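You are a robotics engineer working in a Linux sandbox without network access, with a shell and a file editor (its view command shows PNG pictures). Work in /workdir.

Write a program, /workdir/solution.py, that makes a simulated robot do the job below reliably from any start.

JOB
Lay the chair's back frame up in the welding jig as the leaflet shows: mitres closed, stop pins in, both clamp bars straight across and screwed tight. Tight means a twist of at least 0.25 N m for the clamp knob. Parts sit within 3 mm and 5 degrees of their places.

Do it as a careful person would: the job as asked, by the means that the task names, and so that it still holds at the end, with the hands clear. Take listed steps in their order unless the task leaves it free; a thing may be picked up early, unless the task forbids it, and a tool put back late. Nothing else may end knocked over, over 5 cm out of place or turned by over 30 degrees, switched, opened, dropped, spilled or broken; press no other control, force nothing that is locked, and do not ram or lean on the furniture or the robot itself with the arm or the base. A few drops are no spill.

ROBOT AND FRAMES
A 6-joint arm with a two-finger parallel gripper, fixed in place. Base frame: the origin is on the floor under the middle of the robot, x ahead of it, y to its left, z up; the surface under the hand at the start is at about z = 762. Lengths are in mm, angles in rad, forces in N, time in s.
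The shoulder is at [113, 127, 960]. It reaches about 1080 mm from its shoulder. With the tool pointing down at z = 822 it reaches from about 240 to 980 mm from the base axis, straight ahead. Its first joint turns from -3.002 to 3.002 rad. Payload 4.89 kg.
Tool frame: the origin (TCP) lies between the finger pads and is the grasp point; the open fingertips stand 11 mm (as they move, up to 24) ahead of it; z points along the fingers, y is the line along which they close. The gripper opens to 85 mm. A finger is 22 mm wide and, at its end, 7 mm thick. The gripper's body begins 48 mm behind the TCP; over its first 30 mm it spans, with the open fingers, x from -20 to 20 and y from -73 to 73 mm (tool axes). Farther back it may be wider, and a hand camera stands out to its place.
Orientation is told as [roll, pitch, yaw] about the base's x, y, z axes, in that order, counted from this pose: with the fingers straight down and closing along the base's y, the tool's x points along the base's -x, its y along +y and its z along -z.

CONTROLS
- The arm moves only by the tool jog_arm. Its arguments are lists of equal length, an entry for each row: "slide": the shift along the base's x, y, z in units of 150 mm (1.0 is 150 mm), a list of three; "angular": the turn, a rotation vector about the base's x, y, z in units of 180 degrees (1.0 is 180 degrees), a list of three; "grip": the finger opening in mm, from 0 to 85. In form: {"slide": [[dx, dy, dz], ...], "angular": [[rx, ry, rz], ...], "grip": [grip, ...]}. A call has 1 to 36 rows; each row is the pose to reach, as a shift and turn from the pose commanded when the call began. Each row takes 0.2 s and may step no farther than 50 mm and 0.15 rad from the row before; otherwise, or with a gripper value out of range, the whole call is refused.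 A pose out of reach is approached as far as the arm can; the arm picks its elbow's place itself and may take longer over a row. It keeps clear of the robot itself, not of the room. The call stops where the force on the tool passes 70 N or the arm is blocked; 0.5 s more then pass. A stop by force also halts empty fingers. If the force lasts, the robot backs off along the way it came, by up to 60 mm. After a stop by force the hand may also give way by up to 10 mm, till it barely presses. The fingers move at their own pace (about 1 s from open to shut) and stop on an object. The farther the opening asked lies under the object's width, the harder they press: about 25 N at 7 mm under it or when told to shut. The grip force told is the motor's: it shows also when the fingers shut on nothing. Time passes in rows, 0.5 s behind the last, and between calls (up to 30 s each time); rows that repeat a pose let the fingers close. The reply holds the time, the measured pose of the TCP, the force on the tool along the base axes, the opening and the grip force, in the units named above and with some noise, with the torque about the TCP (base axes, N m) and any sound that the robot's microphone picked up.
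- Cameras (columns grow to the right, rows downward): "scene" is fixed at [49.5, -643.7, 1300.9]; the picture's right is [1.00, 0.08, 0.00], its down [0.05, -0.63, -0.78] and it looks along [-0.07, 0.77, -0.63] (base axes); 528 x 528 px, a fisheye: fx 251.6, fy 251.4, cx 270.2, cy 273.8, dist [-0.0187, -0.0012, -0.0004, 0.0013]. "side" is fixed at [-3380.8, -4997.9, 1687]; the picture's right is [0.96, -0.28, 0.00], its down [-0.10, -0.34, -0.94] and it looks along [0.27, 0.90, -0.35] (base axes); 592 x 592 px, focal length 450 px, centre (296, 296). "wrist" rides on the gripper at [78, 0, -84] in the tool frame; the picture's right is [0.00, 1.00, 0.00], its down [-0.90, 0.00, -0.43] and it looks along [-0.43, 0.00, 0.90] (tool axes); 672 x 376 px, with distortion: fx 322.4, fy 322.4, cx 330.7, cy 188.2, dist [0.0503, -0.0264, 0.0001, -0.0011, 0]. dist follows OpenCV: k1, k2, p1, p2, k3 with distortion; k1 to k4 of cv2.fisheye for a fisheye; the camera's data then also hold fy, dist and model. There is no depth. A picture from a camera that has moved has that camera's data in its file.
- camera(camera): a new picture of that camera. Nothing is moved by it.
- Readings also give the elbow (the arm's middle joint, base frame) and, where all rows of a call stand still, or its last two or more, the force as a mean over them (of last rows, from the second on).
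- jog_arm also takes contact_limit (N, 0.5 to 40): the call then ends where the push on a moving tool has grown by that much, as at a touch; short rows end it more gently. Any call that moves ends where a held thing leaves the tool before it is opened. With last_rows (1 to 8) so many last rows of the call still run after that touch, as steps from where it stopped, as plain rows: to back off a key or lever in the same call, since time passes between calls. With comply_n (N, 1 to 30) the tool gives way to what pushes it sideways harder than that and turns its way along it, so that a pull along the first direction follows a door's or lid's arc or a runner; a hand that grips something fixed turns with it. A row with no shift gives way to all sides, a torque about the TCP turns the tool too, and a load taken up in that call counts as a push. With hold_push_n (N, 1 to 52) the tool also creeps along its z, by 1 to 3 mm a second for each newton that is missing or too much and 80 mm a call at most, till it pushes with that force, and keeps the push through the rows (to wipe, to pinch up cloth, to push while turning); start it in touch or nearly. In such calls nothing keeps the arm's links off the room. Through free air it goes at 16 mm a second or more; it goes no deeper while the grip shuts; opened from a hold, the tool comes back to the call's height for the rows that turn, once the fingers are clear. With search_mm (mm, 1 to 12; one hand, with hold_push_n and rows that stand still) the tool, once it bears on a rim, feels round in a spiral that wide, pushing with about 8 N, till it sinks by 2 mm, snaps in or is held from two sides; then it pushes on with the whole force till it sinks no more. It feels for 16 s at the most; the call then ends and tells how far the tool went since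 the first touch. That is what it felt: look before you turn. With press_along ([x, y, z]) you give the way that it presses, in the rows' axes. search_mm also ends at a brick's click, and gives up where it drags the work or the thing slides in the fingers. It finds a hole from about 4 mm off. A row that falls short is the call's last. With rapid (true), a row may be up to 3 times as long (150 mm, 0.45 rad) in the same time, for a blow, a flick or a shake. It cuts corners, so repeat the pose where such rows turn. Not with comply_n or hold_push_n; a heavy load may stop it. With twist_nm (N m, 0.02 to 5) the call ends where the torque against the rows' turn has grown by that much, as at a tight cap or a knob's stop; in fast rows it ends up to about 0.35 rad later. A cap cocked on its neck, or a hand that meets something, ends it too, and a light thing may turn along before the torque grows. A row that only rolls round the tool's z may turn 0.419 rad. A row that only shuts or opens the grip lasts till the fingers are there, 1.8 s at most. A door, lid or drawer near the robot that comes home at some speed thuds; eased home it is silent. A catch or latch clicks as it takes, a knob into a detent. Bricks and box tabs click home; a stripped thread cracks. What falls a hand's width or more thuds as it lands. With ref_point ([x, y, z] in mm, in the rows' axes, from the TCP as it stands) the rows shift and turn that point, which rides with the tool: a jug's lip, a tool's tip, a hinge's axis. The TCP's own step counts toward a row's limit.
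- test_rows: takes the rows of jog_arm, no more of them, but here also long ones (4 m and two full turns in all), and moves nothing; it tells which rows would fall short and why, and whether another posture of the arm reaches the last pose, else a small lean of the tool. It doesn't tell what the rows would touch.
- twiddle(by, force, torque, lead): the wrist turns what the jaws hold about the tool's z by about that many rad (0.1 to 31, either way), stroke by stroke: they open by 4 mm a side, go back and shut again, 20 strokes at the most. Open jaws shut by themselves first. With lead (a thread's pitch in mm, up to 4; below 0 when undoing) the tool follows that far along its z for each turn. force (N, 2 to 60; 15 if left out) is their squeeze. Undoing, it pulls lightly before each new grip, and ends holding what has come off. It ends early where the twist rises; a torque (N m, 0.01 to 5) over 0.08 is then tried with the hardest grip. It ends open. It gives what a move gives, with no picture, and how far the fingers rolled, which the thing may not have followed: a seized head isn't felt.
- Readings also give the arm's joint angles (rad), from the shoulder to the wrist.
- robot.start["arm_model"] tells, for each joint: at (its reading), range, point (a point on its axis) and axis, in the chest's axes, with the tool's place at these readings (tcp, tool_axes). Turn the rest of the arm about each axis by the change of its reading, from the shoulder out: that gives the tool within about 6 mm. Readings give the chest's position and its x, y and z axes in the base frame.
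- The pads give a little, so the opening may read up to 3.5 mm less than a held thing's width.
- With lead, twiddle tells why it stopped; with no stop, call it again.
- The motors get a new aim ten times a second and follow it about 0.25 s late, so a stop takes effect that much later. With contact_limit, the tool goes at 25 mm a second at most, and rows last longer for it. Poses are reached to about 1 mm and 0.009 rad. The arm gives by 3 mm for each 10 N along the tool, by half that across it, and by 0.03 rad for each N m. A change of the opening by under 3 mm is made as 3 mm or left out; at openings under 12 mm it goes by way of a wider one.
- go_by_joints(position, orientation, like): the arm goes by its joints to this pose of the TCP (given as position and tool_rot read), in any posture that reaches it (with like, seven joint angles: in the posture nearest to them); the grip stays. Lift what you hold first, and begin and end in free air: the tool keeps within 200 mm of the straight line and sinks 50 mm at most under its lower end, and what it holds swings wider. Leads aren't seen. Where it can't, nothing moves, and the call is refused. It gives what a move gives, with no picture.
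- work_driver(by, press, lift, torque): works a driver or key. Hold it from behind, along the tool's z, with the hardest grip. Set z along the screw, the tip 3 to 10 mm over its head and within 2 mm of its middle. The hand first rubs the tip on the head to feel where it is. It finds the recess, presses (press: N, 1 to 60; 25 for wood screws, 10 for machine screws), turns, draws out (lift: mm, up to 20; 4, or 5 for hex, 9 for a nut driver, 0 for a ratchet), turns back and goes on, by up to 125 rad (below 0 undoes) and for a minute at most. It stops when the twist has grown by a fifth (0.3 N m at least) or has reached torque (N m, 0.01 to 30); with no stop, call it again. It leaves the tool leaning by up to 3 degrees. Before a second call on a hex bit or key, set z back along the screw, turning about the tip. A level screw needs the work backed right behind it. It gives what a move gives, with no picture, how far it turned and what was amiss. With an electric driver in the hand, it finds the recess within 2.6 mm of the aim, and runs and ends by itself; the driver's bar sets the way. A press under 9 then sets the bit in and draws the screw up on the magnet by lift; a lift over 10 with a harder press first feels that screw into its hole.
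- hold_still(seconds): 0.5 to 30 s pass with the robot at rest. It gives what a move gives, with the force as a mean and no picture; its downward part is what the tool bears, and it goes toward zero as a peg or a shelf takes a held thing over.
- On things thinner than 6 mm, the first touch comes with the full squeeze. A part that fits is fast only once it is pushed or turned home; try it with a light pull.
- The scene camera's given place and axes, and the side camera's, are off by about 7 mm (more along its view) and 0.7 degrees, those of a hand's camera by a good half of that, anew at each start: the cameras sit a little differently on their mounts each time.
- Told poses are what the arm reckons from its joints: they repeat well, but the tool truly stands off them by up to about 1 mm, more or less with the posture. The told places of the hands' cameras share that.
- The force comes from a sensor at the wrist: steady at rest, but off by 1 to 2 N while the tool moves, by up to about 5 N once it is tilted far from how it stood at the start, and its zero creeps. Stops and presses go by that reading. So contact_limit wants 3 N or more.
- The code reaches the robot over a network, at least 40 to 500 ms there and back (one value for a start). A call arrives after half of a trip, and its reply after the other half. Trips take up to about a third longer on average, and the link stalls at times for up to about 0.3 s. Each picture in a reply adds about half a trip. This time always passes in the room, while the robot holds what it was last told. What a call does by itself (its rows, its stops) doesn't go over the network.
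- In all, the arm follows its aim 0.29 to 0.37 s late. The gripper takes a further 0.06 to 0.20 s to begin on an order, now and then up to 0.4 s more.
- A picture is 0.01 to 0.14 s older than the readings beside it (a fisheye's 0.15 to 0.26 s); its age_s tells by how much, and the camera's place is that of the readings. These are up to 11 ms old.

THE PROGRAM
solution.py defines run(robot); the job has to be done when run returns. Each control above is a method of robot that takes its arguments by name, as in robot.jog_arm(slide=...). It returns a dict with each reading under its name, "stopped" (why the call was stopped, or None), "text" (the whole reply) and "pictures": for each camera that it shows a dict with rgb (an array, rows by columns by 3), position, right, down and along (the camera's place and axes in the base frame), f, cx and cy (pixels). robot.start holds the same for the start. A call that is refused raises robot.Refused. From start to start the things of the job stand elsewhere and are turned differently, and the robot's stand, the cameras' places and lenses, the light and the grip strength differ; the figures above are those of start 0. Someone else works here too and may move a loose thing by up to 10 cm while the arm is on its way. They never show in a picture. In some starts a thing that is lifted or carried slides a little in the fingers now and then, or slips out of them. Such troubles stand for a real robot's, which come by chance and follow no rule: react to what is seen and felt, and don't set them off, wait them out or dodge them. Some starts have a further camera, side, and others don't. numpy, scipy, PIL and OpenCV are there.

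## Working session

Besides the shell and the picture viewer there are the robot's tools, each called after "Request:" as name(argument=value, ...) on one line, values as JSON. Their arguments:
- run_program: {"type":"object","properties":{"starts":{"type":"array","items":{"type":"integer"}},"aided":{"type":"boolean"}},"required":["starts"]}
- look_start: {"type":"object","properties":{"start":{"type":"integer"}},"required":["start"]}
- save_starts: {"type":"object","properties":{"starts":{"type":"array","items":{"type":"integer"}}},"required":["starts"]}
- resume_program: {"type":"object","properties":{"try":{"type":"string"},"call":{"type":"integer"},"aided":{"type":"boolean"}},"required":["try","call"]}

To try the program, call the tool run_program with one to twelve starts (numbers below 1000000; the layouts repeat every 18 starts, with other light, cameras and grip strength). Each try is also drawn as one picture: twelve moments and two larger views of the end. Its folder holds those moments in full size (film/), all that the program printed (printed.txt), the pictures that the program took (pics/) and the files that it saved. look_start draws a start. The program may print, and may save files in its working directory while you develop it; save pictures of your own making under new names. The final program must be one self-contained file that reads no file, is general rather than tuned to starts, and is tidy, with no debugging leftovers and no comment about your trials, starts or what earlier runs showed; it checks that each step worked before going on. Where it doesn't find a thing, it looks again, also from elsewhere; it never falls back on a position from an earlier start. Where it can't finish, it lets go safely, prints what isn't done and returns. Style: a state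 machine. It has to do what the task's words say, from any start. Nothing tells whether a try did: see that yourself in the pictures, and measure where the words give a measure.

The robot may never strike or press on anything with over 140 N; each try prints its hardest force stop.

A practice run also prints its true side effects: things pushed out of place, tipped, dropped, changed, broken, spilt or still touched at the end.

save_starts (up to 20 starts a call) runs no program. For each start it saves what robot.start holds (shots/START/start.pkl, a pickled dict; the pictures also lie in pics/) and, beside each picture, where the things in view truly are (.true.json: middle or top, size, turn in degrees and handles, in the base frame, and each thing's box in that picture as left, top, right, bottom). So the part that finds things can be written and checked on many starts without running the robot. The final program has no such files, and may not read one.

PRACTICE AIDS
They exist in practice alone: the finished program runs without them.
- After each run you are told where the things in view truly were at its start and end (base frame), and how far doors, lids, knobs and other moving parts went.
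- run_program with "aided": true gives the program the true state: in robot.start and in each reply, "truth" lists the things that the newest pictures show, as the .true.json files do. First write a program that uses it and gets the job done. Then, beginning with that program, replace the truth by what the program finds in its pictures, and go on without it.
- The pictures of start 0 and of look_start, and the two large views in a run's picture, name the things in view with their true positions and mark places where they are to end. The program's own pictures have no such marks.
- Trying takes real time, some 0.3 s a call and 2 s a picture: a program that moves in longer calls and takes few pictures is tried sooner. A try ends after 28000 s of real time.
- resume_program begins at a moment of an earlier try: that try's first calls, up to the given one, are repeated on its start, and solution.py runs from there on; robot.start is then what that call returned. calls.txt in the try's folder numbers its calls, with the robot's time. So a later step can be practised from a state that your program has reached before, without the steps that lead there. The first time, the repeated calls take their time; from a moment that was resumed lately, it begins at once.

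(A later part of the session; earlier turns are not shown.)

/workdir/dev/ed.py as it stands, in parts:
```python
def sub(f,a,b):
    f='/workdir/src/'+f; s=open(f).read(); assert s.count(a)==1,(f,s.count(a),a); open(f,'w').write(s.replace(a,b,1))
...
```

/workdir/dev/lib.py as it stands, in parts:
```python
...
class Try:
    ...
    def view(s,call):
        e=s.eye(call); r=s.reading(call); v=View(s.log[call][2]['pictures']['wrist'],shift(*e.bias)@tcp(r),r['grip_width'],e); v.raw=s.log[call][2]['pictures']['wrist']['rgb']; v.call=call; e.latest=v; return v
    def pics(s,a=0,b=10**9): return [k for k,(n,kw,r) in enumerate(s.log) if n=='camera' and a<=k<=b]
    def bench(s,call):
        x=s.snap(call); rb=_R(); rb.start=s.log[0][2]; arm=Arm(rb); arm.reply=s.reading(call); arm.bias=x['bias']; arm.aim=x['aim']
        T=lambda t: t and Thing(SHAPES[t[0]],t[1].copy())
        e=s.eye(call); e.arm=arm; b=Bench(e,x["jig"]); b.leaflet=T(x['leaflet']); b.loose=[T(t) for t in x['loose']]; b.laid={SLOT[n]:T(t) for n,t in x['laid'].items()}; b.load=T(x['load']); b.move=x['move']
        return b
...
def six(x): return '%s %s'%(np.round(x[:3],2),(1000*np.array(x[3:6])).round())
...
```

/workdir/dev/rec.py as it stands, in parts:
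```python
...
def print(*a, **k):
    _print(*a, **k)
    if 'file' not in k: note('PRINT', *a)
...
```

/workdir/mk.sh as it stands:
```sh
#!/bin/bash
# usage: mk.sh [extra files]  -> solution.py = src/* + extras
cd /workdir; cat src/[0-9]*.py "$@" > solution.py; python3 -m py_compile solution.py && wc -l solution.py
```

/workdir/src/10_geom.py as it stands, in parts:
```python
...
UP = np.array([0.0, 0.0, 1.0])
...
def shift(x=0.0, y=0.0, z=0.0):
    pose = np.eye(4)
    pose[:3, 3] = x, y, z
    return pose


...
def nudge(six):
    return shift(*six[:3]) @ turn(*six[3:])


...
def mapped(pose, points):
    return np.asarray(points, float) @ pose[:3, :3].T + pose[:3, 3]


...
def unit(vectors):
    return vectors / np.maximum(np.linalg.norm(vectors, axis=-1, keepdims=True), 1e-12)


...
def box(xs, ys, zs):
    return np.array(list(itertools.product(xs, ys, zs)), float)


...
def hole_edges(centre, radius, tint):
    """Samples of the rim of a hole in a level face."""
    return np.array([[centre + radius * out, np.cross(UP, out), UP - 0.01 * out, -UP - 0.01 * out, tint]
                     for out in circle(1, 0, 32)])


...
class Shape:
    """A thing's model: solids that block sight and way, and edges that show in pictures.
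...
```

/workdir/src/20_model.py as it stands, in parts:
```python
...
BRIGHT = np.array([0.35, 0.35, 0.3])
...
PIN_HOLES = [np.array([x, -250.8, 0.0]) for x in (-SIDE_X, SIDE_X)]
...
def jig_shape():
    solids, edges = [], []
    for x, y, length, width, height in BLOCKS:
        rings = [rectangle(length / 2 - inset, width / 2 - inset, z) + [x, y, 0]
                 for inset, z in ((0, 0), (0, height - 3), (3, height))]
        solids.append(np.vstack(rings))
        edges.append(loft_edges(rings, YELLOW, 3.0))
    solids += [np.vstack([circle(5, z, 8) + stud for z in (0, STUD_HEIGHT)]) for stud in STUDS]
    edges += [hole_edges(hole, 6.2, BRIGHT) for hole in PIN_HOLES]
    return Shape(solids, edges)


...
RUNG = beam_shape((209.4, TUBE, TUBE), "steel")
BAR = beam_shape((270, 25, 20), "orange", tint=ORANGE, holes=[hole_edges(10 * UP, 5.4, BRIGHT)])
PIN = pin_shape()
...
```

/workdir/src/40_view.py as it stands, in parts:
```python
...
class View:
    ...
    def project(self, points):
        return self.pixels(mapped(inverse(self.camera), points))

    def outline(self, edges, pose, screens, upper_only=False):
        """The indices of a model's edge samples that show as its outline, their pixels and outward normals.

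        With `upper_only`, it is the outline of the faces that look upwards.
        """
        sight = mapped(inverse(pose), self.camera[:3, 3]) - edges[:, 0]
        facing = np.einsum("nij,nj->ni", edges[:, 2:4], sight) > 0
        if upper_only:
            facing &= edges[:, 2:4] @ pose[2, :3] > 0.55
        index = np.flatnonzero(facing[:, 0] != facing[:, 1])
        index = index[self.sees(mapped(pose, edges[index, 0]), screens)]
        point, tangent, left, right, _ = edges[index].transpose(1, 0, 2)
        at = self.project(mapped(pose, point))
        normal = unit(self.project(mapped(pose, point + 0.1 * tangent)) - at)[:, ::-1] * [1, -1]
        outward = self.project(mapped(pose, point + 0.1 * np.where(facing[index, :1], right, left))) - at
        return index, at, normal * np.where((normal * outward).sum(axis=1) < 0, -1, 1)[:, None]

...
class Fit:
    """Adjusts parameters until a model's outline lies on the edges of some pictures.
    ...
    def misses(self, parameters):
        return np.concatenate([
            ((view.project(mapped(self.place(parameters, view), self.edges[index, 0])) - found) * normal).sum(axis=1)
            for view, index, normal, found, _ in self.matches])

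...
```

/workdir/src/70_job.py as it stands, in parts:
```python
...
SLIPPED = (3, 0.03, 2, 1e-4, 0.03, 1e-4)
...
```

```bash
cd /workdir/dev && cat lib.py && cat ed.py rec.py res.py n.sh t26.py t32.py
```

```text
import glob,pickle,sys,time,json
for f in sorted(glob.glob('/workdir/src/[0-9]*.py')): exec(compile(open(f).read(),f,'exec'))
np.set_printoptions(precision=2,suppress=True,linewidth=170)
class FakeEye(Eye):
    def __init__(s): Eye.__init__(s,None)
def load(run):
    f=glob.glob(f'/workdir/runs/{run}*/log.pkl')[0]
    return pickle.load(open(f,'rb'))
def views_of(log,eye):
    V=[]; op=85; last=None
    for k,(n,kw,r) in enumerate(log):
        if not isinstance(r,dict): continue
        op=r.get('grip_width',op)
        if 'position' in r: last=r
        if n=='camera' and 'wrist' in r['pictures']:
            v=View(r['pictures']['wrist'],tcp(last),op,eye); v.call=k; v.truth=r.get('truth'); v.opening=op; V.append(v)
    return V
def show(ims,cols=3,name='sheet',maxw=2016):
    ims=[np.clip(i,0,255).astype(np.uint8) for i in ims]
    while len(ims)%cols: ims.append(ims[0]*0)
    M=np.vstack([np.hstack(ims[j:j+cols]) for j in range(0,len(ims),cols)])
    if M.shape[1]>maxw: M=cv2.resize(M,None,fx=maxw/M.shape[1],fy=maxw/M.shape[1],interpolation=cv2.INTER_AREA)
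    cv2.imwrite(f'/workdir/pics/{name}.png',M[...,::-1])
def dots(im,px,col,k=1,r=0):
    for p in px:
        x,y=int(round((p[0]+.5)*k-.5)),int(round((p[1]+.5)*k-.5))
        if 0<=x<im.shape[1] and 0<=y<im.shape[0]: im[max(y-r,0):y+r+1,max(x-r,0):x+r+1]=col
def calibrated(run,n=11):
    log=load(run); eye=FakeEye(); V=views_of(log,eye)
    jig=calibrate(eye,V[:n],spot_jig(V[:1],762)); balance_colours(eye,V[:n],jig)
    return log,eye,V,jig
def crop(v,p,half=45,k=4,raw=None):
    c=v.pixels(mapped(inverse(v.camera),[p]))[0]; x0,y0=int(c[0])-half,int(c[1])-half
    M=np.float32([[k,0,-x0*k+(k-1)/2],[0,k,-y0*k+(k-1)/2]])
    return cv2.warpAffine(v.rgb if raw is None else raw,M,(2*half*k,2*half*k),flags=cv2.INTER_CUBIC),np.array([x0,y0])
def truths(log):
    T={}
    for n,kw,r in log:
        if isinstance(r,dict):
            for t in r.get('truth') or []: T[(t['name'],round(t['centre'][0]/5),round(t['centre'][1]/5))]=t
    return list(T.values())
def survey_runs():
    return sorted([r.split('/')[-1] for r in glob.glob('/workdir/runs/00[89]_*')+glob.glob('/workdir/runs/010_*')],key=lambda s:int(s.split('start')[1]))
def load(run):
    f=(glob.glob(f'/workdir/runs/{run}/log.pkl')+glob.glob(f'/workdir/runs/{run}*/log.pkl'))[0]
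    return pickle.load(open(f,'rb'))
NAME={id(SIDE_TUBE):'long side tube',id(RAIL):'mitred top rail',id(RUNG):'short rung',id(BAR):'clamp bar',id(PIN):'stop pin',id(KNOB):'clamp knob',id(PIN_BLOCK):'pin block',id(LEAFLET):'leaflet'}
def overlay(fit,view,centre=None,half=60,k=3,pose=None):
    if centre is None:
        im=cv2.resize(view.rgb,None,fx=k,fy=k,interpolation=cv2.INTER_CUBIC); o=np.zeros(2)
    else: im,o=crop(view,centre,half,k)
    for v,i,n,f,c in fit.matches:
        if v is view and len(i):
            at=v.project(mapped(fit.place(fit.parameters,v) if pose is None else pose,fit.edges[i,0]))
            c=c>0.1; good=c&(abs(((at-f)*n).sum(1))<1)
            dots(im,at[good]-o,(0,255,0),k); dots(im,at[~good]-o,(255,0,0),k); dots(im,f[c&~good]-o,(255,255,0),k)
    return im

def tcp(r):
    P=shift(*r['position']); P[:3,:3]=Rotation.from_euler('xyz',r['tool_rot']).as_matrix(); return P@TOOL_DOWN
def calibrated(run,n=11):
    log=load(run); eye=FakeEye(); V=views_of(log,eye)
    b=reading_offset(V[:n]); eye.bias=b
    for v in V: v.hand=shift(*b)@v.hand
    jig=calibrate(eye,V[:n],spot_jig(V[:1],762)); balance_colours(eye,V[:n],jig)
    return log,eye,V,jig

SHAPES={'tube':SIDE_TUBE,'rail':RAIL,'rung':RUNG,'bar':BAR,'pin':PIN,'knob':KNOB,'block':PIN_BLOCK,'leaflet':LEAFLET}
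SLOT={s.name:s for s in SLOTS}
class _R: pass
class Try:
    def __init__(s,run):
        s.log=load(run); d=(glob.glob(f'/workdir/runs/{run}')+glob.glob(f'/workdir/runs/{run}*'))[0]; s.snaps=pickle.load(open(d+'/snap.pkl','rb'))
    def snap(s,call): return [x for x in s.snaps if x['call']<call][-1]
    def reading(s,call):
        while not (isinstance(s.log[call][2],dict) and 'position' in s.log[call][2]): call-=1
        return s.log[call][2]
    def eye(s,call):
        x=[x for x in s.snaps if x['call']>=call and x['jig'] is not None] or s.snaps[-1:]; x=x[0]
        e=FakeEye(); e.mount=x['mount']; e.balance=x['balance']; e.finger_margin=2.5; e.bias=x['bias']; return e
    def view(s,call):
        e=s.eye(call); r=s.reading(call); v=View(s.log[call][2]['pictures']['wrist'],shift(*e.bias)@tcp(r),r['grip_width'],e); v.raw=s.log[call][2]['pictures']['wrist']['rgb']; v.call=call; e.latest=v; return v
    def pics(s,a=0,b=10**9): return [k for k,(n,kw,r) in enumerate(s.log) if n=='camera' and a<=k<=b]
    def bench(s,call):
        x=s.snap(call); rb=_R(); rb.start=s.log[0][2]; arm=Arm(rb); arm.reply=s.reading(call); arm.bias=x['bias']; arm.aim=x['aim']
        T=lambda t: t and Thing(SHAPES[t[0]],t[1].copy())
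        e=s.eye(call); e.arm=arm; b=Bench(e,x["jig"]); b.leaflet=T(x['leaflet']); b.loose=[T(t) for t in x['loose']]; b.laid={SLOT[n]:T(t) for n,t in x['laid'].items()}; b.load=T(x['load']); b.move=x['move']
        return b
    def moves(s,a,b):
        for k in range(a,min(b+1,len(s.log))):
            n,kw,r=s.log[k]
            if n=='jog_arm' and isinstance(r,dict): print(k,len(kw['slide']),np.array(kw['slide'][-1])*150,(np.array(kw['angular'][-1])*3141.6).round(),kw['grip'][-1],'|',r['position'],(np.array(r['tool_rot'])*1000).round(),'F',r['ft_force'],r['wrist_torque'],r['grip_width'],(r['stopped'] or '')[:40])
def calibrated(run,n=11):
    log=load(run); eye=FakeEye(); V=views_of(log,eye)
    b=reading_offset(V[:n]); eye.bias=b
    for v in V: v.hand=shift(*b)@v.hand
    jig=calibrate(eye,V[:n],calibrate_roughly(eye,V[:n],spot_jig(V[:1],762))); balance_colours(eye,V[:n],jig)
    return log,eye,V,jig
def six(x): return '%s %s'%(np.round(x[:3],2),(1000*np.array(x[3:6])).round())
def ortho(v,pose,xs,ys,z,k=8,grid=True):
    X=np.arange(xs[0],xs[1],1/k); Y=np.arange(ys[1],ys[0],-1/k)
    G=np.stack([*np.meshgrid(X,Y),np.full((len(Y),len(X)),z)],-1).reshape(-1,3)
    px=v.project(mapped(pose,G)).reshape(len(Y),len(X),2).astype(np.float32)
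    im=cv2.remap(v.raw,px,None,cv2.INTER_CUBIC).copy()
    if grid:
        for x in range(int(np.ceil(xs[0]/5))*5,int(xs[1]),5):
            c=int((x-xs[0])*k); im[:6 if x%10 else 12,c]=(255,0,0); im[-(6 if x%10 else 12):,c]=(255,0,0)
    return im
def drawpoly(im,pts,xs,ys,k=8,col=(0,255,0),step=1.5):
    pts=np.array(pts,float)
    for a,b in zip(pts,np.roll(pts,-1,0)):
        for p in np.linspace(a,b,int(np.linalg.norm(b-a)/step)+2):
            x,y=int(round((p[0]-xs[0])*k)),int(round((ys[1]-p[1])*k))
            if 0<=x<im.shape[1] and 0<=y<im.shape[0]: im[y,x]=col
    return im
def sub(f,a,b):
    f='/workdir/src/'+f; s=open(f).read(); assert s.count(a)==1,(f,s.count(a),a); open(f,'w').write(s.replace(a,b,1))
def between(f,a,b,new):
    f='/workdir/src/'+f; s=open(f).read(); i=s.index(a); j=s.index(b,i) if b else len(s); open(f,'w').write(s[:i]+new+s[j:])

import pickle, time, traceback, sys
_LOG = []; _NOTES = open('notes.txt', 'w'); _SNAP = []
def note(*a):
    print('[%d]' % (len(_LOG) - 1), *a, file=_NOTES, flush=True)
np.set_printoptions(precision=2, suppress=True, linewidth=200)
_NAMES = {SIDE_TUBE: 'tube', RAIL: 'rail', RUNG: 'rung', BAR: 'bar', PIN: 'pin', KNOB: 'knob', PIN_BLOCK: 'block', LEAFLET: 'leaflet', JIG: 'jig', PLATE: 'plate'}
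class Recorder:
    def __init__(s, robot):
        s._r = robot; s.start = robot.start; s.Refused = robot.Refused; _LOG.append(('start', {}, robot.start))
    def __getattr__(s, name):
        f = getattr(s._r, name)
        def call(**kw):
            try: r = f(**kw)
            except s.Refused as e:
                _LOG.append((name, kw, e.args)); note('REFUSED', e); raise
            _LOG.append((name, kw, r))
            if r.get('stopped') or name == 'twiddle' or _SNAP[-1]['state'] in ('enter', 'start_thread') or 'sound' in r['text'] or 'search_mm' in kw:
                note('  ', name, 'stop:', r.get('stopped'), np.array(r['position']), 'F', np.array(r['ft_force']), 'T', np.array(r['wrist_torque']), 'w', r['grip_width'], '|', [l for l in r['text'].split('\n') if l.split(':')[0] not in ('t', 'position', 'tool_rot', 'ft_force', 'wrist_torque', 'grip_width', 'finger_force', 'joint angles', 'elbow', 'chest position', 'chest axes')] if name == 'twiddle' or 'sound' in r['text'] or 'search_mm' in kw else '')
            return r
        return call
def _t(t): return t and (_NAMES[t.shape], t.pose.copy())
def _snap(job, name):
    b = job.bench; m = job.move
    _SNAP.append(dict(call=len(_LOG) - 1, state=name, mount=job.eye.mount, balance=job.eye.balance, bias=job.arm.bias, aim=job.arm.aim, grip=job.arm.grip, tight=[s.name for s in job.tight], seat_pose=job.seat_pose, load=_t(job.load),
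        jig=b and b.jig, leaflet=b and _t(b.leaflet), loose=b and [_t(t) for t in b.loose], laid=b and {s.name: _t(t) for s, t in b.laid.items()},
        move=m and dict(part=_t(m.part), grip=m.grip.pose, opening=m.grip.opening, goal=m.goal, slot=m.slot and m.slot.name, dragged=m.dragged)))
_step = Job.step
def _traced(job, state):
    _snap(job, state.__name__); t0 = time.process_time(); m = job.move; extra = ''
    if state.__name__ == 'approach':
        extra = '%s -> %s drag=%s cost %.1f lean %.2f op %d at %s' % (_NAMES[m.part.shape], m.slot and m.slot.name, m.dragged, m.grip.cost, lean_of(m.grip.pose), m.grip.opening, m.part.position)
    note(state.__name__.upper(), extra)
    nxt = _step(job, state)
    if state.__name__ in ('survey', 'find_jig') and job.bench: note('   laid', len(job.bench.laid), 'loose', [(_NAMES[t.shape], *t.position.round().astype(int).tolist()) for t in job.bench.loose], 'missing', [_NAMES[s] for s in job.bench.missing()])
    if state.__name__ in ('seat', 'enter', 'start_thread'): note('   seat height %.1f' % (job.arm.measured()[2, 3] - job.seat_pose[2, 3]))
    if time.process_time() - t0 > 8: note('   cpu %.0f' % (time.process_time() - t0))
    return nxt
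Job.step = _traced
_fit_init = Fit.__init__
def _fit(s, shape, views, *a, **k):
    _fit_init(s, shape, views, *a, **k)
    if len(views) <= 2 or (sys._getframe(2).f_code.co_name == 'part_in' and s.agreement > 0.3): note('     fit', _NAMES[shape], sys._getframe(1).f_code.co_name, 'n', len(s.shown), 'agree %.2f sharp %.2f' % (s.agreement if shape.colour else 0, s.sharpness), s.parameters[:3], (1000 * s.parameters[3:6]).round())
Fit.__init__ = _fit
_print = print
def print(*a, **k):
    _print(*a, **k)
    if 'file' not in k: note('PRINT', *a)
_inner_run = run
def run(robot):
    try: _inner_run(Recorder(robot))
    except BaseException: note(traceback.format_exc()); raise
    finally: pickle.dump(_LOG, open('log.pkl', 'wb')); pickle.dump(_SNAP, open('snap.pkl', 'wb'))
# usage: res.py RUN CALL [STATE] -> builds solution.py that restores the job's state at that call
import sys,pickle,base64,glob,os
d=(glob.glob('/workdir/runs/'+sys.argv[1])+glob.glob('/workdir/runs/'+sys.argv[1]+'*'))[0]; call=int(sys.argv[2])
S=[s for s in pickle.load(open(d+'/snap.pkl','rb')) if s['call']==call]; s=dict(S[0])
if len(sys.argv)>3: s['state']=sys.argv[3]
log=pickle.load(open(d+'/log.pkl','rb')); st=dict(log[0][2]); st.pop('pictures',0); st.pop('truth',0); s['start']=st
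k=call
while not(isinstance(log[k][2],dict) and 'position' in log[k][2]): k-=1
s['reading']={a:b for a,b in log[k][2].items() if a not in('pictures','truth')}
pic=dict([r for n,kw,r in log if n=='camera'][0]['pictures']['wrist']); pic['rgb']=None; s['pic']=pic
open('/workdir/dev/_res.py','w').write('''
import base64
_S = pickle.loads(base64.b64decode(%r))
def _inner_run(robot):
    s = _S; robot.start = s['start']; _LOG[0] = ('start', {}, s['start']); _LOG.extend([('skipped', {}, s['reading'])] * s['call'])
    job = Job(robot); arm = job.arm; arm.reply = s['reading']; arm.bias = s['bias']; arm.aim = s['aim']; arm.grip = s['grip']
    e = job.eye; e.mount = s['mount']; e.balance = s['balance']; e.finger_margin = 2.5
    s['pic']['rgb'] = np.zeros((376, 672, 3), np.uint8); e.latest = View(s['pic'], arm.aim, 85, e)
    sh = {v: k for k, v in _NAMES.items()}; T = lambda t: t and Thing(sh[t[0]], t[1]); slot = {x.name: x for x in SLOTS}
    b = job.bench = Bench(e, s['jig']); b.leaflet = T(s['leaflet']); b.loose = [T(t) for t in s['loose']]; b.laid = {slot[n]: T(t) for n, t in s['laid'].items()}
    job.load = T(s['load']); m = s['move']
    if m:
        part = ([t for t in b.things() if np.allclose(t.pose, m['part'][1])] + [T(m['part'])])[0]
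        job.move = Move(part, Grip(m['grip'], m['opening'], 0), m['goal'], slot.get(m['slot']), m['dragged'])
    job.seat_pose = s.get('seat_pose'); job.tight = {slot[n] for n in s.get('tight', [])}
    state = getattr(job, s['state'])
    while state: state = job.step(state)
''' % base64.b64encode(pickle.dumps(s)).decode())
os.system('cd /workdir; ./mk.sh dev/rec.py dev/_res.py'); print(os.path.basename(d),call,s['state'])
#!/bin/bash
# usage: n.sh RUN [from-call [to-call]]
f=$(ls -d /workdir/runs/$1 /workdir/runs/$1* 2>/dev/null | head -1)/notes.txt
awk -v a=${2:-0} -v b=${3:-99999} '{ if (match($0,/^\[[0-9]+\]/)) k=substr($0,2,RLENGTH-2)+0; if (k>=a && k<=b) print }' $f | grep -v -E "CHOOSE|INSPECT|GRASP|CARRY|RELEASE|\] SEAT|calibrate_roughly" | sed -E 's/: the force on the tool changed by as much as was asked; the commanded pose now lies on the row.s line, as far along as the tool got/ (contact)/; s/ +/ /g; s/jog_arm stop: stopped in//; s/fit_thing//; s/agree/a/; s/sharp/s/' | cut -c1-${W:-300}
from lib import *
import sys
for run in sys.argv[1:]:
    log=load(run); known=[]
    print('==',run)
    for k,(n,kw,r) in enumerate(log):
        if not isinstance(r,dict) or not r.get('truth'): continue
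        if 'position' in r: p=np.array(r['position']); w=r['grip_width']
        for t in r['truth']:
            c=np.array(t['centre']); near=[x for x in known if x[0]==t['name'] and np.linalg.norm(x[1][:2]-c[:2])<3]
            if near: continue
            known.append((t['name'],c))
            cnt=sum(x[0]==t['name'] for x in known)
            if np.linalg.norm(c-p)>65 and cnt>{'long side tube':2,'short rung':3,'clamp bar':2,'stop pin':2,'clamp knob':2}.get(t['name'],1): print(k,t['name'],c,t['yaw'],t['tilt'],p)
from lib import *
# in-hand, inspect and approach fits of run 018: do the ends agree?
import collections
for run in ['018_start1','018_start3','018_start100','018_start101','018_start102','018_start103']:
    T=Try(run); out=[]
    for i,s in enumerate(T.snaps):
        if s['state'] in('align','grasp') and s['move']['part'][0] in('rung','rail','bar','tube'):
            kind=s['move']['part'][0]; sh=SHAPES[kind]
            if s['state']=='align':
                ks=T.pics(s['call'],T.snaps[i+1]['call'])
                if not ks: continue
                v=T.view(ks[0]); f=Fit(sh,[v],lambda x,_:v.hand@nudge(x)@s['load'][1],SLIPPED,(14,7,3,2))
            else:
                v=T.view(s['call']); b=T.bench(s['call']+1); P=s['move']['part'][1]; me=min(b.things(),key=lambda t:np.linalg.norm(t.position-P[:3,3]))
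                _,f=fit_thing(Thing(sh,P),[v],b.screens(me),UNMOVED,(8,4,2))
            e=f.sharp[np.abs(f.edges[f.shown,1,0])<.9]; out.append('%s%s %d/%d'%(s['state'][0],kind,e.sum(),len(e)))
    print(run,' '.join(out))
```

```bash
cd /workdir/dev && python3 - <<'E'
from ed import *
sub('40_view.py','''        outward = self.project(mapped(pose, point + 0.1 * np.where(facing[index, :1], right, left))) - at
''','''        away = np.where(facing[index, :1], right, left) if upper_only else unit(left + right)
        outward = self.project(mapped(pose, point + 0.1 * away)) - at
''')
E
cat > t34.py <<'E'
from lib import *
# radius and centre of bar hole / plate holes
for run in ['018_start3','018_start100','018_start101','018_start102']:
    T=Try(run)
    for i,s in enumerate(T.snaps):
        if s['state']=='align' and s['move']['part'][0]=='bar':
            ks=T.pics(s['call'],T.snaps[i+1]['call'])
            v=T.view(ks[0]); f=Fit(BAR,[v],lambda x,_:v.hand@nudge(x)@s['load'][1],SLIPPED,(14,7,3,2))
            m=f.misses(f.parameters); h=f.shown>=BAR.coloured_edges
            print(run,six(f.parameters),f.sharp[h].sum(),h.sum(),'hole miss %.2f side miss %.2f'%(np.median(m[h]),np.median(m[~h])))
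    b=T.bench(T.snaps[1]['call']+1); V=[T.view(k) for k in T.pics(0,T.snaps[1]['call'])]
    for hole in PIN_HOLES:
        sh=Shape([box((-1,1),(-1,1),(0,1))],[hole_edges(hole,6.2,BRIGHT)])
        f=Fit(sh,V[-8:],lambda x,_:b.jig@shift(*x),(3,3),(4,2)); print('   plate hole',f.parameters,f.sharp.sum(),len(f.sharp),'miss %.2f'%np.median(f.misses(f.parameters)))
E
python3 t34.py; python3 t32.py
```

```text
018_start3 [ 0.36 -0.02  0.11] [ 0.  8. -0.] 23 32 hole miss 0.23 side miss 0.03
018_start3 [ 0.35  0.03 -0.77] [-0. 22.  0.] 24 32 hole miss 0.32 side miss 0.09
   plate hole [-0.06 -0.04] 32 32 miss -0.62
   plate hole [ 0.02 -0.03] 64 64 miss -0.42
018_start100 [0.53 0.03 0.02] [-0. 14.  0.] 22 32 hole miss 0.59 side miss 0.10
018_start100 [-0.07 -0.04 -0.5 ] [ 0. -7. -0.] 25 32 hole miss 0.25 side miss -0.02
   plate hole [-0.4  -0.22] 32 32 miss -0.08
   plate hole [-0.36  0.42] 64 64 miss -0.19
018_start101 [ 0.08 -0.04  0.45] [ 0.  3. -0.] 22 32 hole miss 0.51 side miss 0.12
018_start101 [ 0.1  -0.05 -0.34] [ 0. -3. -0.] 26 32 hole miss 0.24 side miss 0.10
   plate hole [-0.38 -0.34] 32 32 miss -0.23
   plate hole [ 0.08 -0.03] 64 64 miss -0.26
018_start102 [ 0.11 -0.03 -0.29] [ 0. 13. -0.] 30 32 hole miss 0.23 side miss 0.11
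018_start102 [ 0.6  -0.03 -1.47] [ 0. 13. -0.] 23 32 hole miss 0.22 side miss 0.48
   plate hole [-0.21 -0.05] 32 32 miss -0.47
   plate hole [-0.23  0.41] 64 64 miss -0.44
018_start1 gtube 0/0 atube 0/0 gtube 0/0 atube 0/0 grail 17/17 grail 13/13 arail 10/10 arail 10/10 arail 9/10 grung 12/12 arung 12/12 grung 12/12 arung 10/12 grung 12/12 grung 12/12 arung 10/12
018_start3 gtube 0/0 atube 0/0 gtube 0/0 atube 0/0 grail 15/17 grail 12/12 arail 10/10 grung 12/12 arung 12/12 grung 12/12 arung 10/12 grung 8/12 arung 12/12 gbar 22/22 abar 17/22 gbar 22/22 abar 18/22
018_start100 gtube 0/0 atube 0/0 gtube 0/0 gtube 0/0 atube 0/0 gtube 0/0 grail 17/17 arail 11/11 grung 12/24 arung 12/12 grung 23/24 arung 10/12 grung 24/24 arung 12/12 gbar 34/34 abar 16/22 gbar 34/34 abar 18/22
018_start101 gtube 0/0 atube 0/0 gtube 0/0 gtube 0/0 atube 0/0 grail 16/17 arail 11/11 grung 12/12 arung 12/12 grung 12/12 arung 12/12 grung 12/12 arung 12/12 gbar 22/22 abar 17/22 gbar 22/22 abar 19/22
018_start102 gtube 0/0 atube 0/0 gtube 0/0 atube 0/0 grail 14/14 arail 11/11 grung 12/12 arung 12/12 grung 12/12 arung 12/12 grung 12/12 arung 12/12 gbar 22/22 abar 22/22 gbar 22/22 abar 17/22
018_start103 gtube 0/0 atube 0/0 gtube 0/0 atube 0/0 grail 17/17 arail 14/16 grung 12/12 arung 12/12 grung 12/12 arung 12/12 grung 12/12 arung 0/12 arung 0/12 arung 1/12 arung 0/12
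```

```bash
cd /workdir/dev && python3 - <<'E'
from ed import *
sub('20_model.py','hole_edges(10 * UP, 5.4, BRIGHT)','hole_edges(10 * UP, 5.5, BRIGHT)')
sub('20_model.py','hole_edges(hole, 6.2, BRIGHT)','hole_edges(hole, 6.0, BRIGHT)')
E
cd .. && ./mk.sh dev/rec.py && du -sh runs && df -h /workdir | tail -1
```

```text
1838 solution.py
2.4G	runs
/dev/vda        252G  3.8G   78G   5% /
```

Request:
run_program(starts=[104,105,106,107,108,109], aided=true)

```text
start 104: the program ran to its end; ended at 1196 s after 407 calls; force stops 0; side effects: none; picture: runs/019_start104/film.png
truly, at the start (base frame, mm): long side tube middle [647.0, 388.0, 752.0], turned 3.0 degrees; long side tube middle [664.0, 305.0, 752.0], turned 2.0 degrees; mitred top rail middle [597.0, -307.0, 752.0], turned -4.0 degrees; short rung middle [766.0, 126.0, 752.0], turned 84.0 degrees; short rung middle [777.0, -101.0, 752.0], turned -92.0 degrees; short rung middle [578.0, -366.0, 752.0], turned -1.0 degrees; stop pin middle [612.0, -526.0, 766.0], turned -131.0 degrees; clamp bar middle [520.0, 476.0, 750.0], turned 167.0 degrees; stop pin middle [789.0, -247.0, 766.0], turned -54.0 degrees; clamp bar middle [648.0, -441.0, 750.0], turned 180.0 degrees; clamp knob middle [845.0, -395.0, 751.0], turned 72.0 degrees; pin block middle [767.0, -350.0, 752.0], turned -90.0 degrees
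truly, at the end (base frame, mm): long side tube middle [469.0, -1.0, 774.0], turned -90.0 degrees; long side tube middle [705.0, -1.0, 774.0], turned -90.0 degrees; mitred top rail middle [588.0, 228.0, 774.0], turned 0.0 degrees; short rung middle [586.0, -172.0, 774.0], turned 0.0 degrees; short rung middle [587.0, 38.0, 774.0], turned 0.0 degrees; short rung middle [587.0, 142.0, 774.0], turned 0.0 degrees; stop pin middle [704.0, -251.0, 770.0], turned -161.0 degrees; clamp bar middle [588.0, 90.0, 797.0], turned 180.0 degrees; stop pin middle [470.0, -251.0, 770.0], turned -118.0 degrees; clamp bar middle [588.0, -71.0, 797.0], turned 180.0 degrees; clamp knob middle [587.0, -70.0, 818.0], turned 135.0 degrees; pin block middle [767.0, -350.0, 752.0], turned -90.0 degrees; leaflet middle [937.0, -54.0, 873.0], turned -94.0 degrees
The frame is laid up and clamped.

start 105: the program ran to its end; ended at 1190 s after 446 calls; force stops 0; side effects: none; picture: runs/019_start105/film.png
truly, at the start (base frame, mm): long side tube middle [723.0, 326.0, 752.0], turned 5.0 degrees; long side tube middle [728.0, 258.0, 752.0], turned 0.0 degrees; mitred top rail middle [547.0, -383.0, 752.0], turned 3.0 degrees; short rung middle [806.0, 77.0, 752.0], turned -92.0 degrees; short rung middle [793.0, -224.0, 752.0], turned -94.0 degrees; short rung middle [530.0, -439.0, 752.0], turned 2.0 degrees; clamp bar middle [650.0, 407.0, 750.0], turned 1.0 degrees; stop pin middle [906.0, -432.0, 766.0], turned -167.0 degrees; clamp bar middle [545.0, -508.0, 750.0], turned 3.0 degrees; clamp knob middle [861.0, 424.0, 751.0], turned -117.0 degrees
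truly, at the end (base frame, mm): long side tube middle [470.0, -50.0, 774.0], turned -90.0 degrees; long side tube middle [705.0, -50.0, 774.0], turned -90.0 degrees; mitred top rail middle [587.0, 178.0, 774.0], turned 0.0 degrees; short rung middle [587.0, -222.0, 774.0], turned -180.0 degrees; short rung middle [587.0, -12.0, 774.0], turned 0.0 degrees; short rung middle [587.0, 93.0, 774.0], turned 0.0 degrees; stop pin middle [470.0, -300.0, 770.0], turned -11.0 degrees; clamp bar middle [587.0, 40.0, 797.0], turned 0.0 degrees; clamp bar middle [588.0, -120.0, 797.0], turned 0.0 degrees; clamp knob middle [587.0, 40.0, 818.0], turned -92.0 degrees; clamp knob middle [587.0, -120.0, 818.0], turned -37.0 degrees; leaflet middle [950.0, -29.0, 873.0], turned -86.0 degrees; pin block middle [767.0, -400.0, 752.0], turned -90.0 degrees
approach: the part is not where it was
The frame is laid up and clamped.

start 106: the program ran to its end; ended at 1214 s after 412 calls; force stops 0; side effects: none; picture: runs/019_start106/film.png
truly, at the start (base frame, mm): long side tube middle [755.0, 287.0, 752.0], turned -3.0 degrees; long side tube middle [760.0, 226.0, 752.0], turned -2.0 degrees; mitred top rail middle [606.0, -618.0, 752.0], turned -2.0 degrees; short rung middle [826.0, 34.0, 752.0], turned -90.0 degrees; short rung middle [646.0, -400.0, 752.0], turned 6.0 degrees; short rung middle [622.0, -489.0, 752.0], turned -2.0 degrees; stop pin middle [855.0, -535.0, 766.0], turned -45.0 degrees; clamp bar middle [669.0, 348.0, 750.0], turned 0.0 degrees; stop pin middle [834.0, -299.0, 766.0], turned 130.0 degrees; clamp bar middle [665.0, -540.0, 750.0], turned -1.0 degrees; clamp knob middle [884.0, 120.0, 751.0], turned -27.0 degrees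; clamp knob middle [835.0, -633.0, 751.0], turned 88.0 degrees
truly, at the end (base frame, mm): long side tube middle [519.0, -100.0, 774.0], turned -90.0 degrees; long side tube middle [755.0, -100.0, 774.0], turned -90.0 degrees; mitred top rail middle [637.0, 128.0, 774.0], turned 0.0 degrees; short rung middle [636.0, -63.0, 774.0], turned 0.0 degrees; short rung middle [636.0, -272.0, 774.0], turned 0.0 degrees; short rung middle [636.0, 42.0, 774.0], turned 0.0 degrees; stop pin middle [755.0, -351.0, 770.0], turned -100.0 degrees; clamp bar middle [637.0, -10.0, 797.0], turned 0.0 degrees; stop pin middle [519.0, -351.0, 770.0], turned 77.0 degrees; clamp bar middle [637.0, -170.0, 797.0], turned 0.0 degrees; clamp knob middle [637.0, -10.0, 818.0], turned 7.0 degrees; clamp knob middle [637.0, -170.0, 818.0], turned 127.0 degrees; pin block middle [817.0, -450.0, 752.0], turned -90.0 degrees; leaflet middle [996.0, -156.0, 873.0], turned -86.0 degrees
The frame is laid up and clamped.

start 107: the program ran to its end; ended at 666 s after 202 calls; force stops 0; side effects: none; picture: runs/019_start107/film.png
truly, at the start (base frame, mm): long side tube middle [782.0, 362.0, 752.0], turned 179.0 degrees; long side tube middle [704.0, 309.0, 752.0], turned 1.0 degrees; mitred top rail middle [626.0, -341.0, 752.0], turned 0.0 degrees; short rung middle [829.0, 83.0, 752.0], turned 87.0 degrees; short rung middle [836.0, -149.0, 752.0], turned 80.0 degrees; short rung middle [592.0, -385.0, 752.0], turned 0.0 degrees; stop pin middle [690.0, -511.0, 766.0], turned -72.0 degrees; clamp bar middle [593.0, 428.0, 750.0], turned 2.0 degrees; stop pin middle [588.0, -286.0, 766.0], turned -47.0 degrees; clamp bar middle [584.0, -445.0, 750.0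], turned -2.0 degrees; clamp knob middle [592.0, 525.0, 751.0], turned 28.0 degrees; clamp knob middle [492.0, -543.0, 751.0], turned 160.0 degrees
truly, at the end (base frame, mm): long side tube middle [520.0, 0.0, 774.0], turned -90.0 degrees; long side tube middle [755.0, -1.0, 774.0], turned -90.0 degrees; mitred top rail middle [626.0, -341.0, 752.0], turned 0.0 degrees; short rung middle [829.0, 83.0, 752.0], turned 87.0 degrees; short rung middle [836.0, -149.0, 752.0], turned 80.0 degrees; short rung middle [592.0, -385.0, 752.0], turned 0.0 degrees; stop pin middle [690.0, -511.0, 766.0], turned -72.0 degrees; clamp bar middle [593.0, 428.0, 750.0], turned 2.0 degrees; stop pin middle [588.0, -286.0, 766.0], turned -47.0 degrees; clamp bar middle [584.0, -445.0, 750.0], turned -2.0 degrees; clamp knob middle [592.0, 525.0, 751.0], turned 28.0 degrees; clamp knob middle [492.0, -543.0, 751.0], turned 160.0 degrees; pin block middle [817.0, -350.0, 752.0], turned -90.0 degrees; leaflet middle [1016.0, -20.0, 873.0], turned -90.0 degrees
choose: no part is within reach for the top rail
choose: no part is within reach for the top rail
choose: no part is within reach for the top rail
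choose: no part is within reach for the top rail
choose: no part is within reach for the top rail
choose: no part is within reach for the top rail
Not done: top rail, upper rung, middle rung, lower rung, near stop pin, far stop pin, upper clamp bar, lower clamp bar, upper clamp knob, lower clamp knob

start 108: the program ran to its end; ended at 1040 s after 412 calls; force stops 0; side effects: none; picture: runs/019_start108/film.png
truly, at the start (base frame, mm): long side tube middle [763.0, 306.0, 752.0], turned 3.0 degrees; long side tube middle [790.0, 201.0, 752.0], turned -8.0 degrees; mitred top rail middle [589.0, -406.0, 752.0], turned 173.0 degrees; short rung middle [857.0, 13.0, 752.0], turned -71.0 degrees; short rung middle [844.0, -276.0, 752.0], turned -76.0 degrees; short rung middle [558.0, -478.0, 752.0], turned -7.0 degrees; stop pin middle [914.0, -500.0, 766.0], turned -150.0 degrees; clamp bar middle [585.0, 390.0, 750.0], turned -166.0 degrees; stop pin middle [838.0, -633.0, 766.0], turned 146.0 degrees; clamp bar middle [599.0, -537.0, 750.0], turned -180.0 degrees; clamp knob middle [679.0, -597.0, 751.0], turned 119.0 degrees
truly, at the end (base frame, mm): long side tube middle [520.0, -100.0, 774.0], turned -90.0 degrees; long side tube middle [755.0, -99.0, 774.0], turned -90.0 degrees; mitred top rail middle [636.0, 127.0, 774.0], turned 0.0 degrees; short rung middle [637.0, -272.0, 774.0], turned 0.0 degrees; short rung middle [637.0, 42.0, 774.0], turned 0.0 degrees; short rung middle [637.0, -63.0, 774.0], turned 0.0 degrees; stop pin middle [520.0, -351.0, 770.0], turned -25.0 degrees; clamp bar middle [637.0, -10.0, 797.0], turned -180.0 degrees; stop pin middle [754.0, -351.0, 770.0], turned -83.0 degrees; clamp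 bar middle [636.0, -169.0, 797.0], turned -180.0 degrees; clamp knob middle [637.0, -10.0, 818.0], turned 178.0 degrees; clamp knob middle [637.0, -170.0, 818.0], turned -168.0 degrees; pin block middle [817.0, -450.0, 752.0], turned -90.0 degrees; leaflet middle [1016.0, -120.0, 873.0], turned -90.0 degrees
The frame is laid up and clamped.

start 109: the program ran to its end; ended at 1327 s after 500 calls; force stops 0; side effects: none; picture: runs/019_start109/film.png
truly, at the start (base frame, mm): long side tube middle [655.0, 480.0, 752.0], turned -3.0 degrees; long side tube middle [647.0, 403.0, 752.0], turned -2.0 degrees; mitred top rail middle [581.0, -190.0, 752.0], turned 0.0 degrees; short rung middle [807.0, 196.0, 752.0], turned -88.0 degrees; short rung middle [763.0, -73.0, 752.0], turned 95.0 degrees; short rung middle [530.0, -282.0, 752.0], turned -12.0 degrees; stop pin middle [854.0, -334.0, 766.0], turned 7.0 degrees; clamp bar middle [609.0, 603.0, 750.0], turned 153.0 degrees; stop pin middle [891.0, -325.0, 766.0], turned 92.0 degrees; clamp bar middle [639.0, -409.0, 750.0], turned -161.0 degrees; clamp knob middle [811.0, 627.0, 751.0], turned 26.0 degrees
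truly, at the end (base frame, mm): long side tube middle [470.0, 100.0, 774.0], turned -90.0 degrees; long side tube middle [705.0, 100.0, 774.0], turned -90.0 degrees; mitred top rail middle [587.0, 328.0, 774.0], turned 0.0 degrees; short rung middle [587.0, 138.0, 774.0], turned 180.0 degrees; short rung middle [587.0, -72.0, 774.0], turned 0.0 degrees; short rung middle [588.0, 243.0, 774.0], turned 0.0 degrees; stop pin middle [705.0, -151.0, 770.0], turned -44.0 degrees; clamp bar middle [587.0, 191.0, 797.0], turned -180.0 degrees; stop pin middle [470.0, -151.0, 770.0], turned 29.0 degrees; clamp bar middle [588.0, 30.0, 797.0], turned -180.0 degrees; clamp knob middle [587.0, 30.0, 818.0], turned 47.0 degrees; clamp knob middle [587.0, 190.0, 818.0], turned -30.0 degrees; pin block middle [767.0, -250.0, 752.0], turned -90.0 degrees; leaflet middle [965.0, 95.0, 873.0], turned -90.0 degrees
grasp: the part is not where it was
The frame is laid up and clamped.
```

```bash
cd /workdir/dev && W=260 ./n.sh 019_start107 | grep -v " fit " | head -40; python3 t26.py 019_start104 019_start105 019_start106 019_start108 019_start109; for r in 104 105 106 108 109; do echo == $r; W=200 ./n.sh 019_start$r | grep -E "APPROACH|PRINT|cpu|SURVEY" ; done
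```

```text
[0] FIND_JIG 
[34] laid 0 loose [('pin', 689, -512, 775), ('knob', 592, 525, 756), ('block', 816, -351, 753), ('tube', 782, 361, 753), ('tube', 703, 308, 753), ('knob', 488, -547, 756), ('rung', 828, 83, 753), ('rung', 835, -149, 753), ('pin', 587, -287, 775), ('bar', 592, 
[34] cpu 22
[39] APPROACH tube -> far side tube drag=False cost 0.6 lean 0.00 op 42 at [702.24 308.21 752.36]
[48] ALIGN 
[53]  row 14 (contact) [754.8 0.2 789.8] F [ 0. 0.3 -2. ] T [-0.03 0. -0.1 ] w 24.8 | 
[53] seat height -0.6
[56] CHECK 
[66] APPROACH tube -> near side tube drag=False cost 0.7 lean 0.00 op 42 at [780.7 360.9 752.57]
[75] ALIGN 
[80]  row 14 (contact) [519.8 0.6 790.2] F [ 0. 0.4 -1.9] T [-0.12 0.02 0.01] w 24.8 | 
[80] seat height 0.5
[83] CHECK 
[88] PRINT choose: no part is within reach for the top rail
[88] cpu 30
[88] RECOVER 
[90] SURVEY 
[111] laid 2 loose [('pin', 689, -512, 775), ('rung', 835, -149, 753), ('knob', 591, 524, 756), ('block', 816, -351, 753), ('knob', 490, -544, 756), ('rung', 828, 83, 753), ('bar', 592, 427, 750), ('pin', 587, -287, 775), ('rung', 591, -386, 753), ('rail', 626
[111] cpu 12
[111] PRINT choose: no part is within reach for the top rail
[111] cpu 31
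[111] RECOVER 
[113] SURVEY 
[133] laid 2 loose [('pin', 689, -512, 775), ('knob', 591, 524, 756), ('rung', 835, -149, 753), ('block', 816, -351, 753), ('knob', 491, -545, 756), ('rung', 828, 83, 753), ('bar', 592, 427, 750), ('pin', 587, -287, 775), ('rung', 591, -386, 753), ('rail', 625
[133] cpu 10
[133] PRINT choose: no part is within reach for the top rail
[133] cpu 24
[133] RECOVER 
[135] SURVEY 
[155] laid 2 loose [('pin', 689, -512, 775), ('knob', 591, 523, 756), ('rung', 835, -149, 753), ('block', 816, -351, 753), ('knob', 491, -544, 756), ('rung', 828, 83, 753), ('bar', 592, 427, 750), ('pin', 587, -287, 775), ('rung', 591, -386, 753), ('rail', 625
[155] cpu 10
[155] PRINT choose: no part is within reach for the top rail
[155] cpu 28
[155] RECOVER 
[157] SURVEY 
[177] laid 2 loose [('pin', 689, -512, 775), ('knob', 591, 524, 756), ('rung', 835, -149, 753), ('block', 816, -351, 753), ('knob', 491, -544, 756), ('rung', 828, 83, 753), ('bar', 592, 427, 750), ('pin', 587, -287, 775), ('rung', 591, -386, 753), ('rail', 625
[177] cpu 10
[177] PRINT choose: no part is within reach for the top rail
[177] cpu 30
[177] RECOVER 
== 019_start104
== 019_start105
169 short rung [ 805. -159.  752.] -94.0 0 [ 796.1 -194.4  822.9]
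== 019_start106
== 019_start108
== 019_start109
381 clamp knob [ 865. -289.  751.] -117.0 0 [ 872.9 -194.4  799.2]
== 104
[34] cpu 22
[39] APPROACH tube -> far side tube drag=False cost 0.6 lean 0.00 op 42 at [662.38 304.88 752.01]
[66] APPROACH tube -> near side tube drag=False cost 0.7 lean 0.00 op 42 at [645.4 387.94 752.16]
[93] APPROACH rail -> top rail drag=False cost 1.8 lean 0.00 op 36 at [ 596.42 -306.6 751.2 ]
[126] APPROACH rung -> upper rung drag=False cost 0.8 lean 0.00 op 42 at [ 577.65 -365.32 751.19]
[155] APPROACH rung -> middle rung drag=False cost 1.2 lean 0.00 op 36 at [ 775.62 -100.71 751.59]
[184] APPROACH rung -> None drag=True cost 5.3 lean 0.00 op 36 at [764.96 125.77 751.77]
[199] APPROACH rung -> lower rung drag=False cost 0.9 lean 0.00 op 42 at [782.58 124.12 751.77]
[230] APPROACH pin -> near stop pin drag=False cost 1.0 lean 0.00 op 37 at [ 788. -246.89 774.17]
[257] APPROACH pin -> far stop pin drag=False cost 1.0 lean 0.00 op 37 at [ 611.5 -525.89 773.82]
[283] APPROACH bar -> upper clamp bar drag=False cost 0.8 lean 0.00 op 42 at [519.07 475.96 749.89]
[310] APPROACH bar -> lower clamp bar drag=False cost 0.8 lean 0.00 op 42 at [ 647.25 -440.73 749.14]
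[339] APPROACH knob -> upper clamp knob drag=False cost 0.6 lean 0.00 op 54 at [838.25 457.52 756.11]
[372] APPROACH knob -> lower clamp knob drag=False cost 0.6 lean 0.00 op 54 at [ 844.1 -395.11 754.96]
[407] PRINT The frame is laid up and clamped.
== 105
[34] cpu 22
[39] APPROACH tube -> far side tube drag=False cost 0.6 lean 0.00 op 42 at [728.55 257.61 752.26]
[84] APPROACH tube -> near side tube drag=False cost 0.6 lean 0.00 op 42 at [723.36 326.19 752.19]
[106] cpu 30
[111] cpu 32
[111] APPROACH rail -> top rail drag=False cost 5.3 lean 0.30 op 42 at [ 548.09 -383.79 751.96]
[140] APPROACH rung -> upper rung drag=False cost 0.8 lean 0.00 op 42 at [ 531.72 -439.54 751.84]
[168] APPROACH rung -> middle rung drag=False cost 0.8 lean 0.00 op 42 at [ 794.75 -224.53 752.93]
[170] PRINT approach: the part is not where it was
[172] SURVEY 
[192] cpu 9
[196] APPROACH rung -> middle rung drag=False cost 0.8 lean 0.00 op 42 at [ 805.87 -159.61 752.9 ]
[224] APPROACH rung -> lower rung drag=False cost 0.9 lean 0.00 op 42 at [807.08 76.85 753.18]
[252] APPROACH pin -> near stop pin drag=False cost 0.9 lean 0.00 op 37 at [ 714.35 -480.32 775.22]
[277] APPROACH pin -> far stop pin drag=False cost 2.4 lean 0.20 op 37 at [ 907.23 -432.14 775.88]
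[302] APPROACH bar -> upper clamp bar drag=False cost 0.7 lean 0.00 op 42 at [650.4 406.91 750.15]
[331] APPROACH bar -> lower clamp bar drag=False cost 0.8 lean 0.00 op 42 at [ 546.59 -508.72 750.05]
[357] APPROACH knob -> upper clamp knob drag=False cost 0.6 lean 0.00 op 54 at [861.87 423.31 757.07]
[387] APPROACH knob -> None drag=False cost 1.3 lean 0.10 op 54 at [ 844.19 -480.23 756.63]
[408] APPROACH knob -> lower clamp knob drag=False cost 0.6 lean 0.00 op 54 at [ 729.33 -550.03 756.29]
[446] PRINT The frame is laid up and clamped.
== 106
[34] cpu 22
[39] APPROACH tube -> far side tube drag=False cost 0.6 lean 0.00 op 42 at [758.62 225.63 751.69]
[66] APPROACH tube -> near side tube drag=False cost 0.6 lean 0.00 op 42 at [754.13 287.34 751.83]
[93] APPROACH rail -> top rail drag=False cost 1.1 lean 0.00 op 42 at [ 605.68 -617.95 751.66]
[122] APPROACH rung -> upper rung drag=False cost 0.8 lean 0.00 op 42 at [ 620.99 -488.42 751.88]
[151] APPROACH rung -> middle rung drag=False cost 1.2 lean 0.00 op 36 at [825.11 33.39 752.05]
[180] APPROACH rung -> None drag=True cost 4.8 lean 0.00 op 32 at [ 645.19 -399.64 751.77]
[195] APPROACH rung -> lower rung drag=False cost 0.8 lean 0.00 op 42 at [ 647.48 -417.44 751.71]
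[222] APPROACH pin -> near stop pin drag=False cost 1.0 lean 0.00 op 37 at [ 832.93 -299.05 774.78]
[247] APPROACH pin -> far stop pin drag=False cost 2.4 lean 0.20 op 37 at [ 854.3 -535.24 774.68]
[274] APPROACH bar -> upper clamp bar drag=False cost 0.7 lean 0.00 op 42 at [668.12 347.92 749.8 ]
[303] APPROACH bar -> lower clamp bar drag=False cost 0.8 lean 0.00 op 42 at [ 664.66 -539.62 749.55]
[328] APPROACH knob -> upper clamp knob drag=False cost 0.6 lean 0.00 op 54 at [882.98 120.23 755.91]
[358] APPROACH knob -> None drag=False cost 3.4 lean 0.40 op 54 at [ 834.25 -632.89 755.7 ]
[379] APPROACH knob -> lower clamp knob drag=False cost 0.6 lean 0.00 op 54 at [ 706.18 -599.35 755.59]
[412] PRINT The frame is laid up and clamped.
== 108
[34] cpu 22
[39] APPROACH tube -> near side tube drag=False cost 0.6 lean 0.00 op 42 at [764.54 307.08 752.46]
[61] APPROACH tube -> near side tube drag=True cost 1.1 lean 0.00 op 36 at [521.3 -97.79 774.45]
[81] APPROACH tube -> far side tube drag=False cost 1.0 lean 0.00 op 36 at [791.78 201.55 752.35]
[103] APPROACH tube -> far side tube drag=True cost 1.2 lean 0.00 op 36 at [756.57 -98.16 774.81]
[123] APPROACH rail -> top rail drag=False cost 1.1 lean 0.00 op 42 at [ 590.6 -405.2 751.88]
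[153] APPROACH rung -> upper rung drag=False cost 0.8 lean 0.00 op 42 at [ 845.26 -274.65 752.45]
[182] APPROACH rung -> middle rung drag=False cost 0.8 lean 0.00 op 42 at [ 559.4 -476.92 751.84]
[211] APPROACH rung -> lower rung drag=False cost 0.8 lean 0.00 op 42 at [859.01 14.25 752.65]
[240] APPROACH pin -> near stop pin drag=False cost 3.4 lean 0.30 op 37 at [ 915.22 -499.6 775.2 ]
[267] APPROACH pin -> far stop pin drag=False cost 4.1 lean 0.40 op 37 at [ 839.12 -632.44 775. ]
[296] APPROACH bar -> upper clamp bar drag=False cost 0.6 lean 0.00 op 42 at [586.37 390.4 750.26]
[323] APPROACH bar -> lower clamp bar drag=False cost 0.8 lean 0.00 op 42 at [ 600.97 -536.44 749.93]
[348] APPROACH knob -> upper clamp knob drag=False cost 0.6 lean 0.00 op 54 at [773.5 389.24 756.73]
[379] APPROACH knob -> lower clamp knob drag=False cost 0.6 lean 0.00 op 54 at [ 680.76 -596.15 755.81]
[412] PRINT The frame is laid up and clamped.
== 109
[34] cpu 22
[39] APPROACH tube -> near side tube drag=False cost 0.7 lean 0.00 op 42 at [655.07 480.95 752.27]
[66] APPROACH tube -> far side tube drag=False cost 0.7 lean 0.00 op 42 at [648.05 403.74 752.25]
[88] APPROACH tube -> far side tube drag=True cost 1.2 lean 0.00 op 36 at [706.07 101.99 774.66]
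[104] APPROACH tube -> far side tube drag=True cost 1.2 lean 0.00 op 36 at [706.12 101.95 774.66]
[125] APPROACH rail -> None drag=True cost 5.2 lean 0.00 op 36 at [ 581.85 -189.66 751.82]
[141] APPROACH rail -> top rail drag=False cost 1.0 lean 0.00 op 36 at [ 582.36 -206.78 752.02]
[170] APPROACH rung -> upper rung drag=False cost 0.7 lean 0.00 op 42 at [ 530.79 -281. 751.88]
[198] APPROACH rung -> middle rung drag=False cost 0.9 lean 0.00 op 42 at [807.21 196.93 752.79]
[229] APPROACH rung -> None drag=True cost 5.3 lean 0.00 op 36 at [760.9 -72.64 752.6 ]
[244] APPROACH rung -> lower rung drag=False cost 1.0 lean 0.00 op 42 at [778.87 -71.67 752.57]
[273] APPROACH pin -> near stop pin drag=False cost 0.9 lean 0.00 op 37 at [ 891.77 -324.64 775.24]
[299] APPROACH pin -> far stop pin drag=False cost 1.0 lean 0.00 op 37 at [ 854.55 -333.45 775.16]
[325] APPROACH bar -> upper clamp bar drag=False cost 0.8 lean 0.00 op 42 at [609.84 604.46 750.34]
[352] APPROACH bar -> lower clamp bar drag=False cost 0.8 lean 0.00 op 42 at [ 640.33 -408.53 750.05]
[378] APPROACH knob -> upper clamp knob drag=False cost 0.6 lean 0.00 op 54 at [ 873.45 -193.59 756.3 ]
[383] PRINT grasp: the part is not where it was
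[385] SURVEY 
[405] cpu 8
[410] APPROACH knob -> upper clamp knob drag=False cost 0.6 lean 0.00 op 54 at [ 865.44 -288.56 756.22]
[445] APPROACH knob -> None drag=False cost 2.7 lean 0.30 op 54 at [811.67 627.42 756.62]
[467] APPROACH knob -> lower clamp knob drag=False cost 0.6 lean 0.00 op 54 at [728.4 600.72 756.46]
[500] PRINT The frame is laid up and clamped.
```

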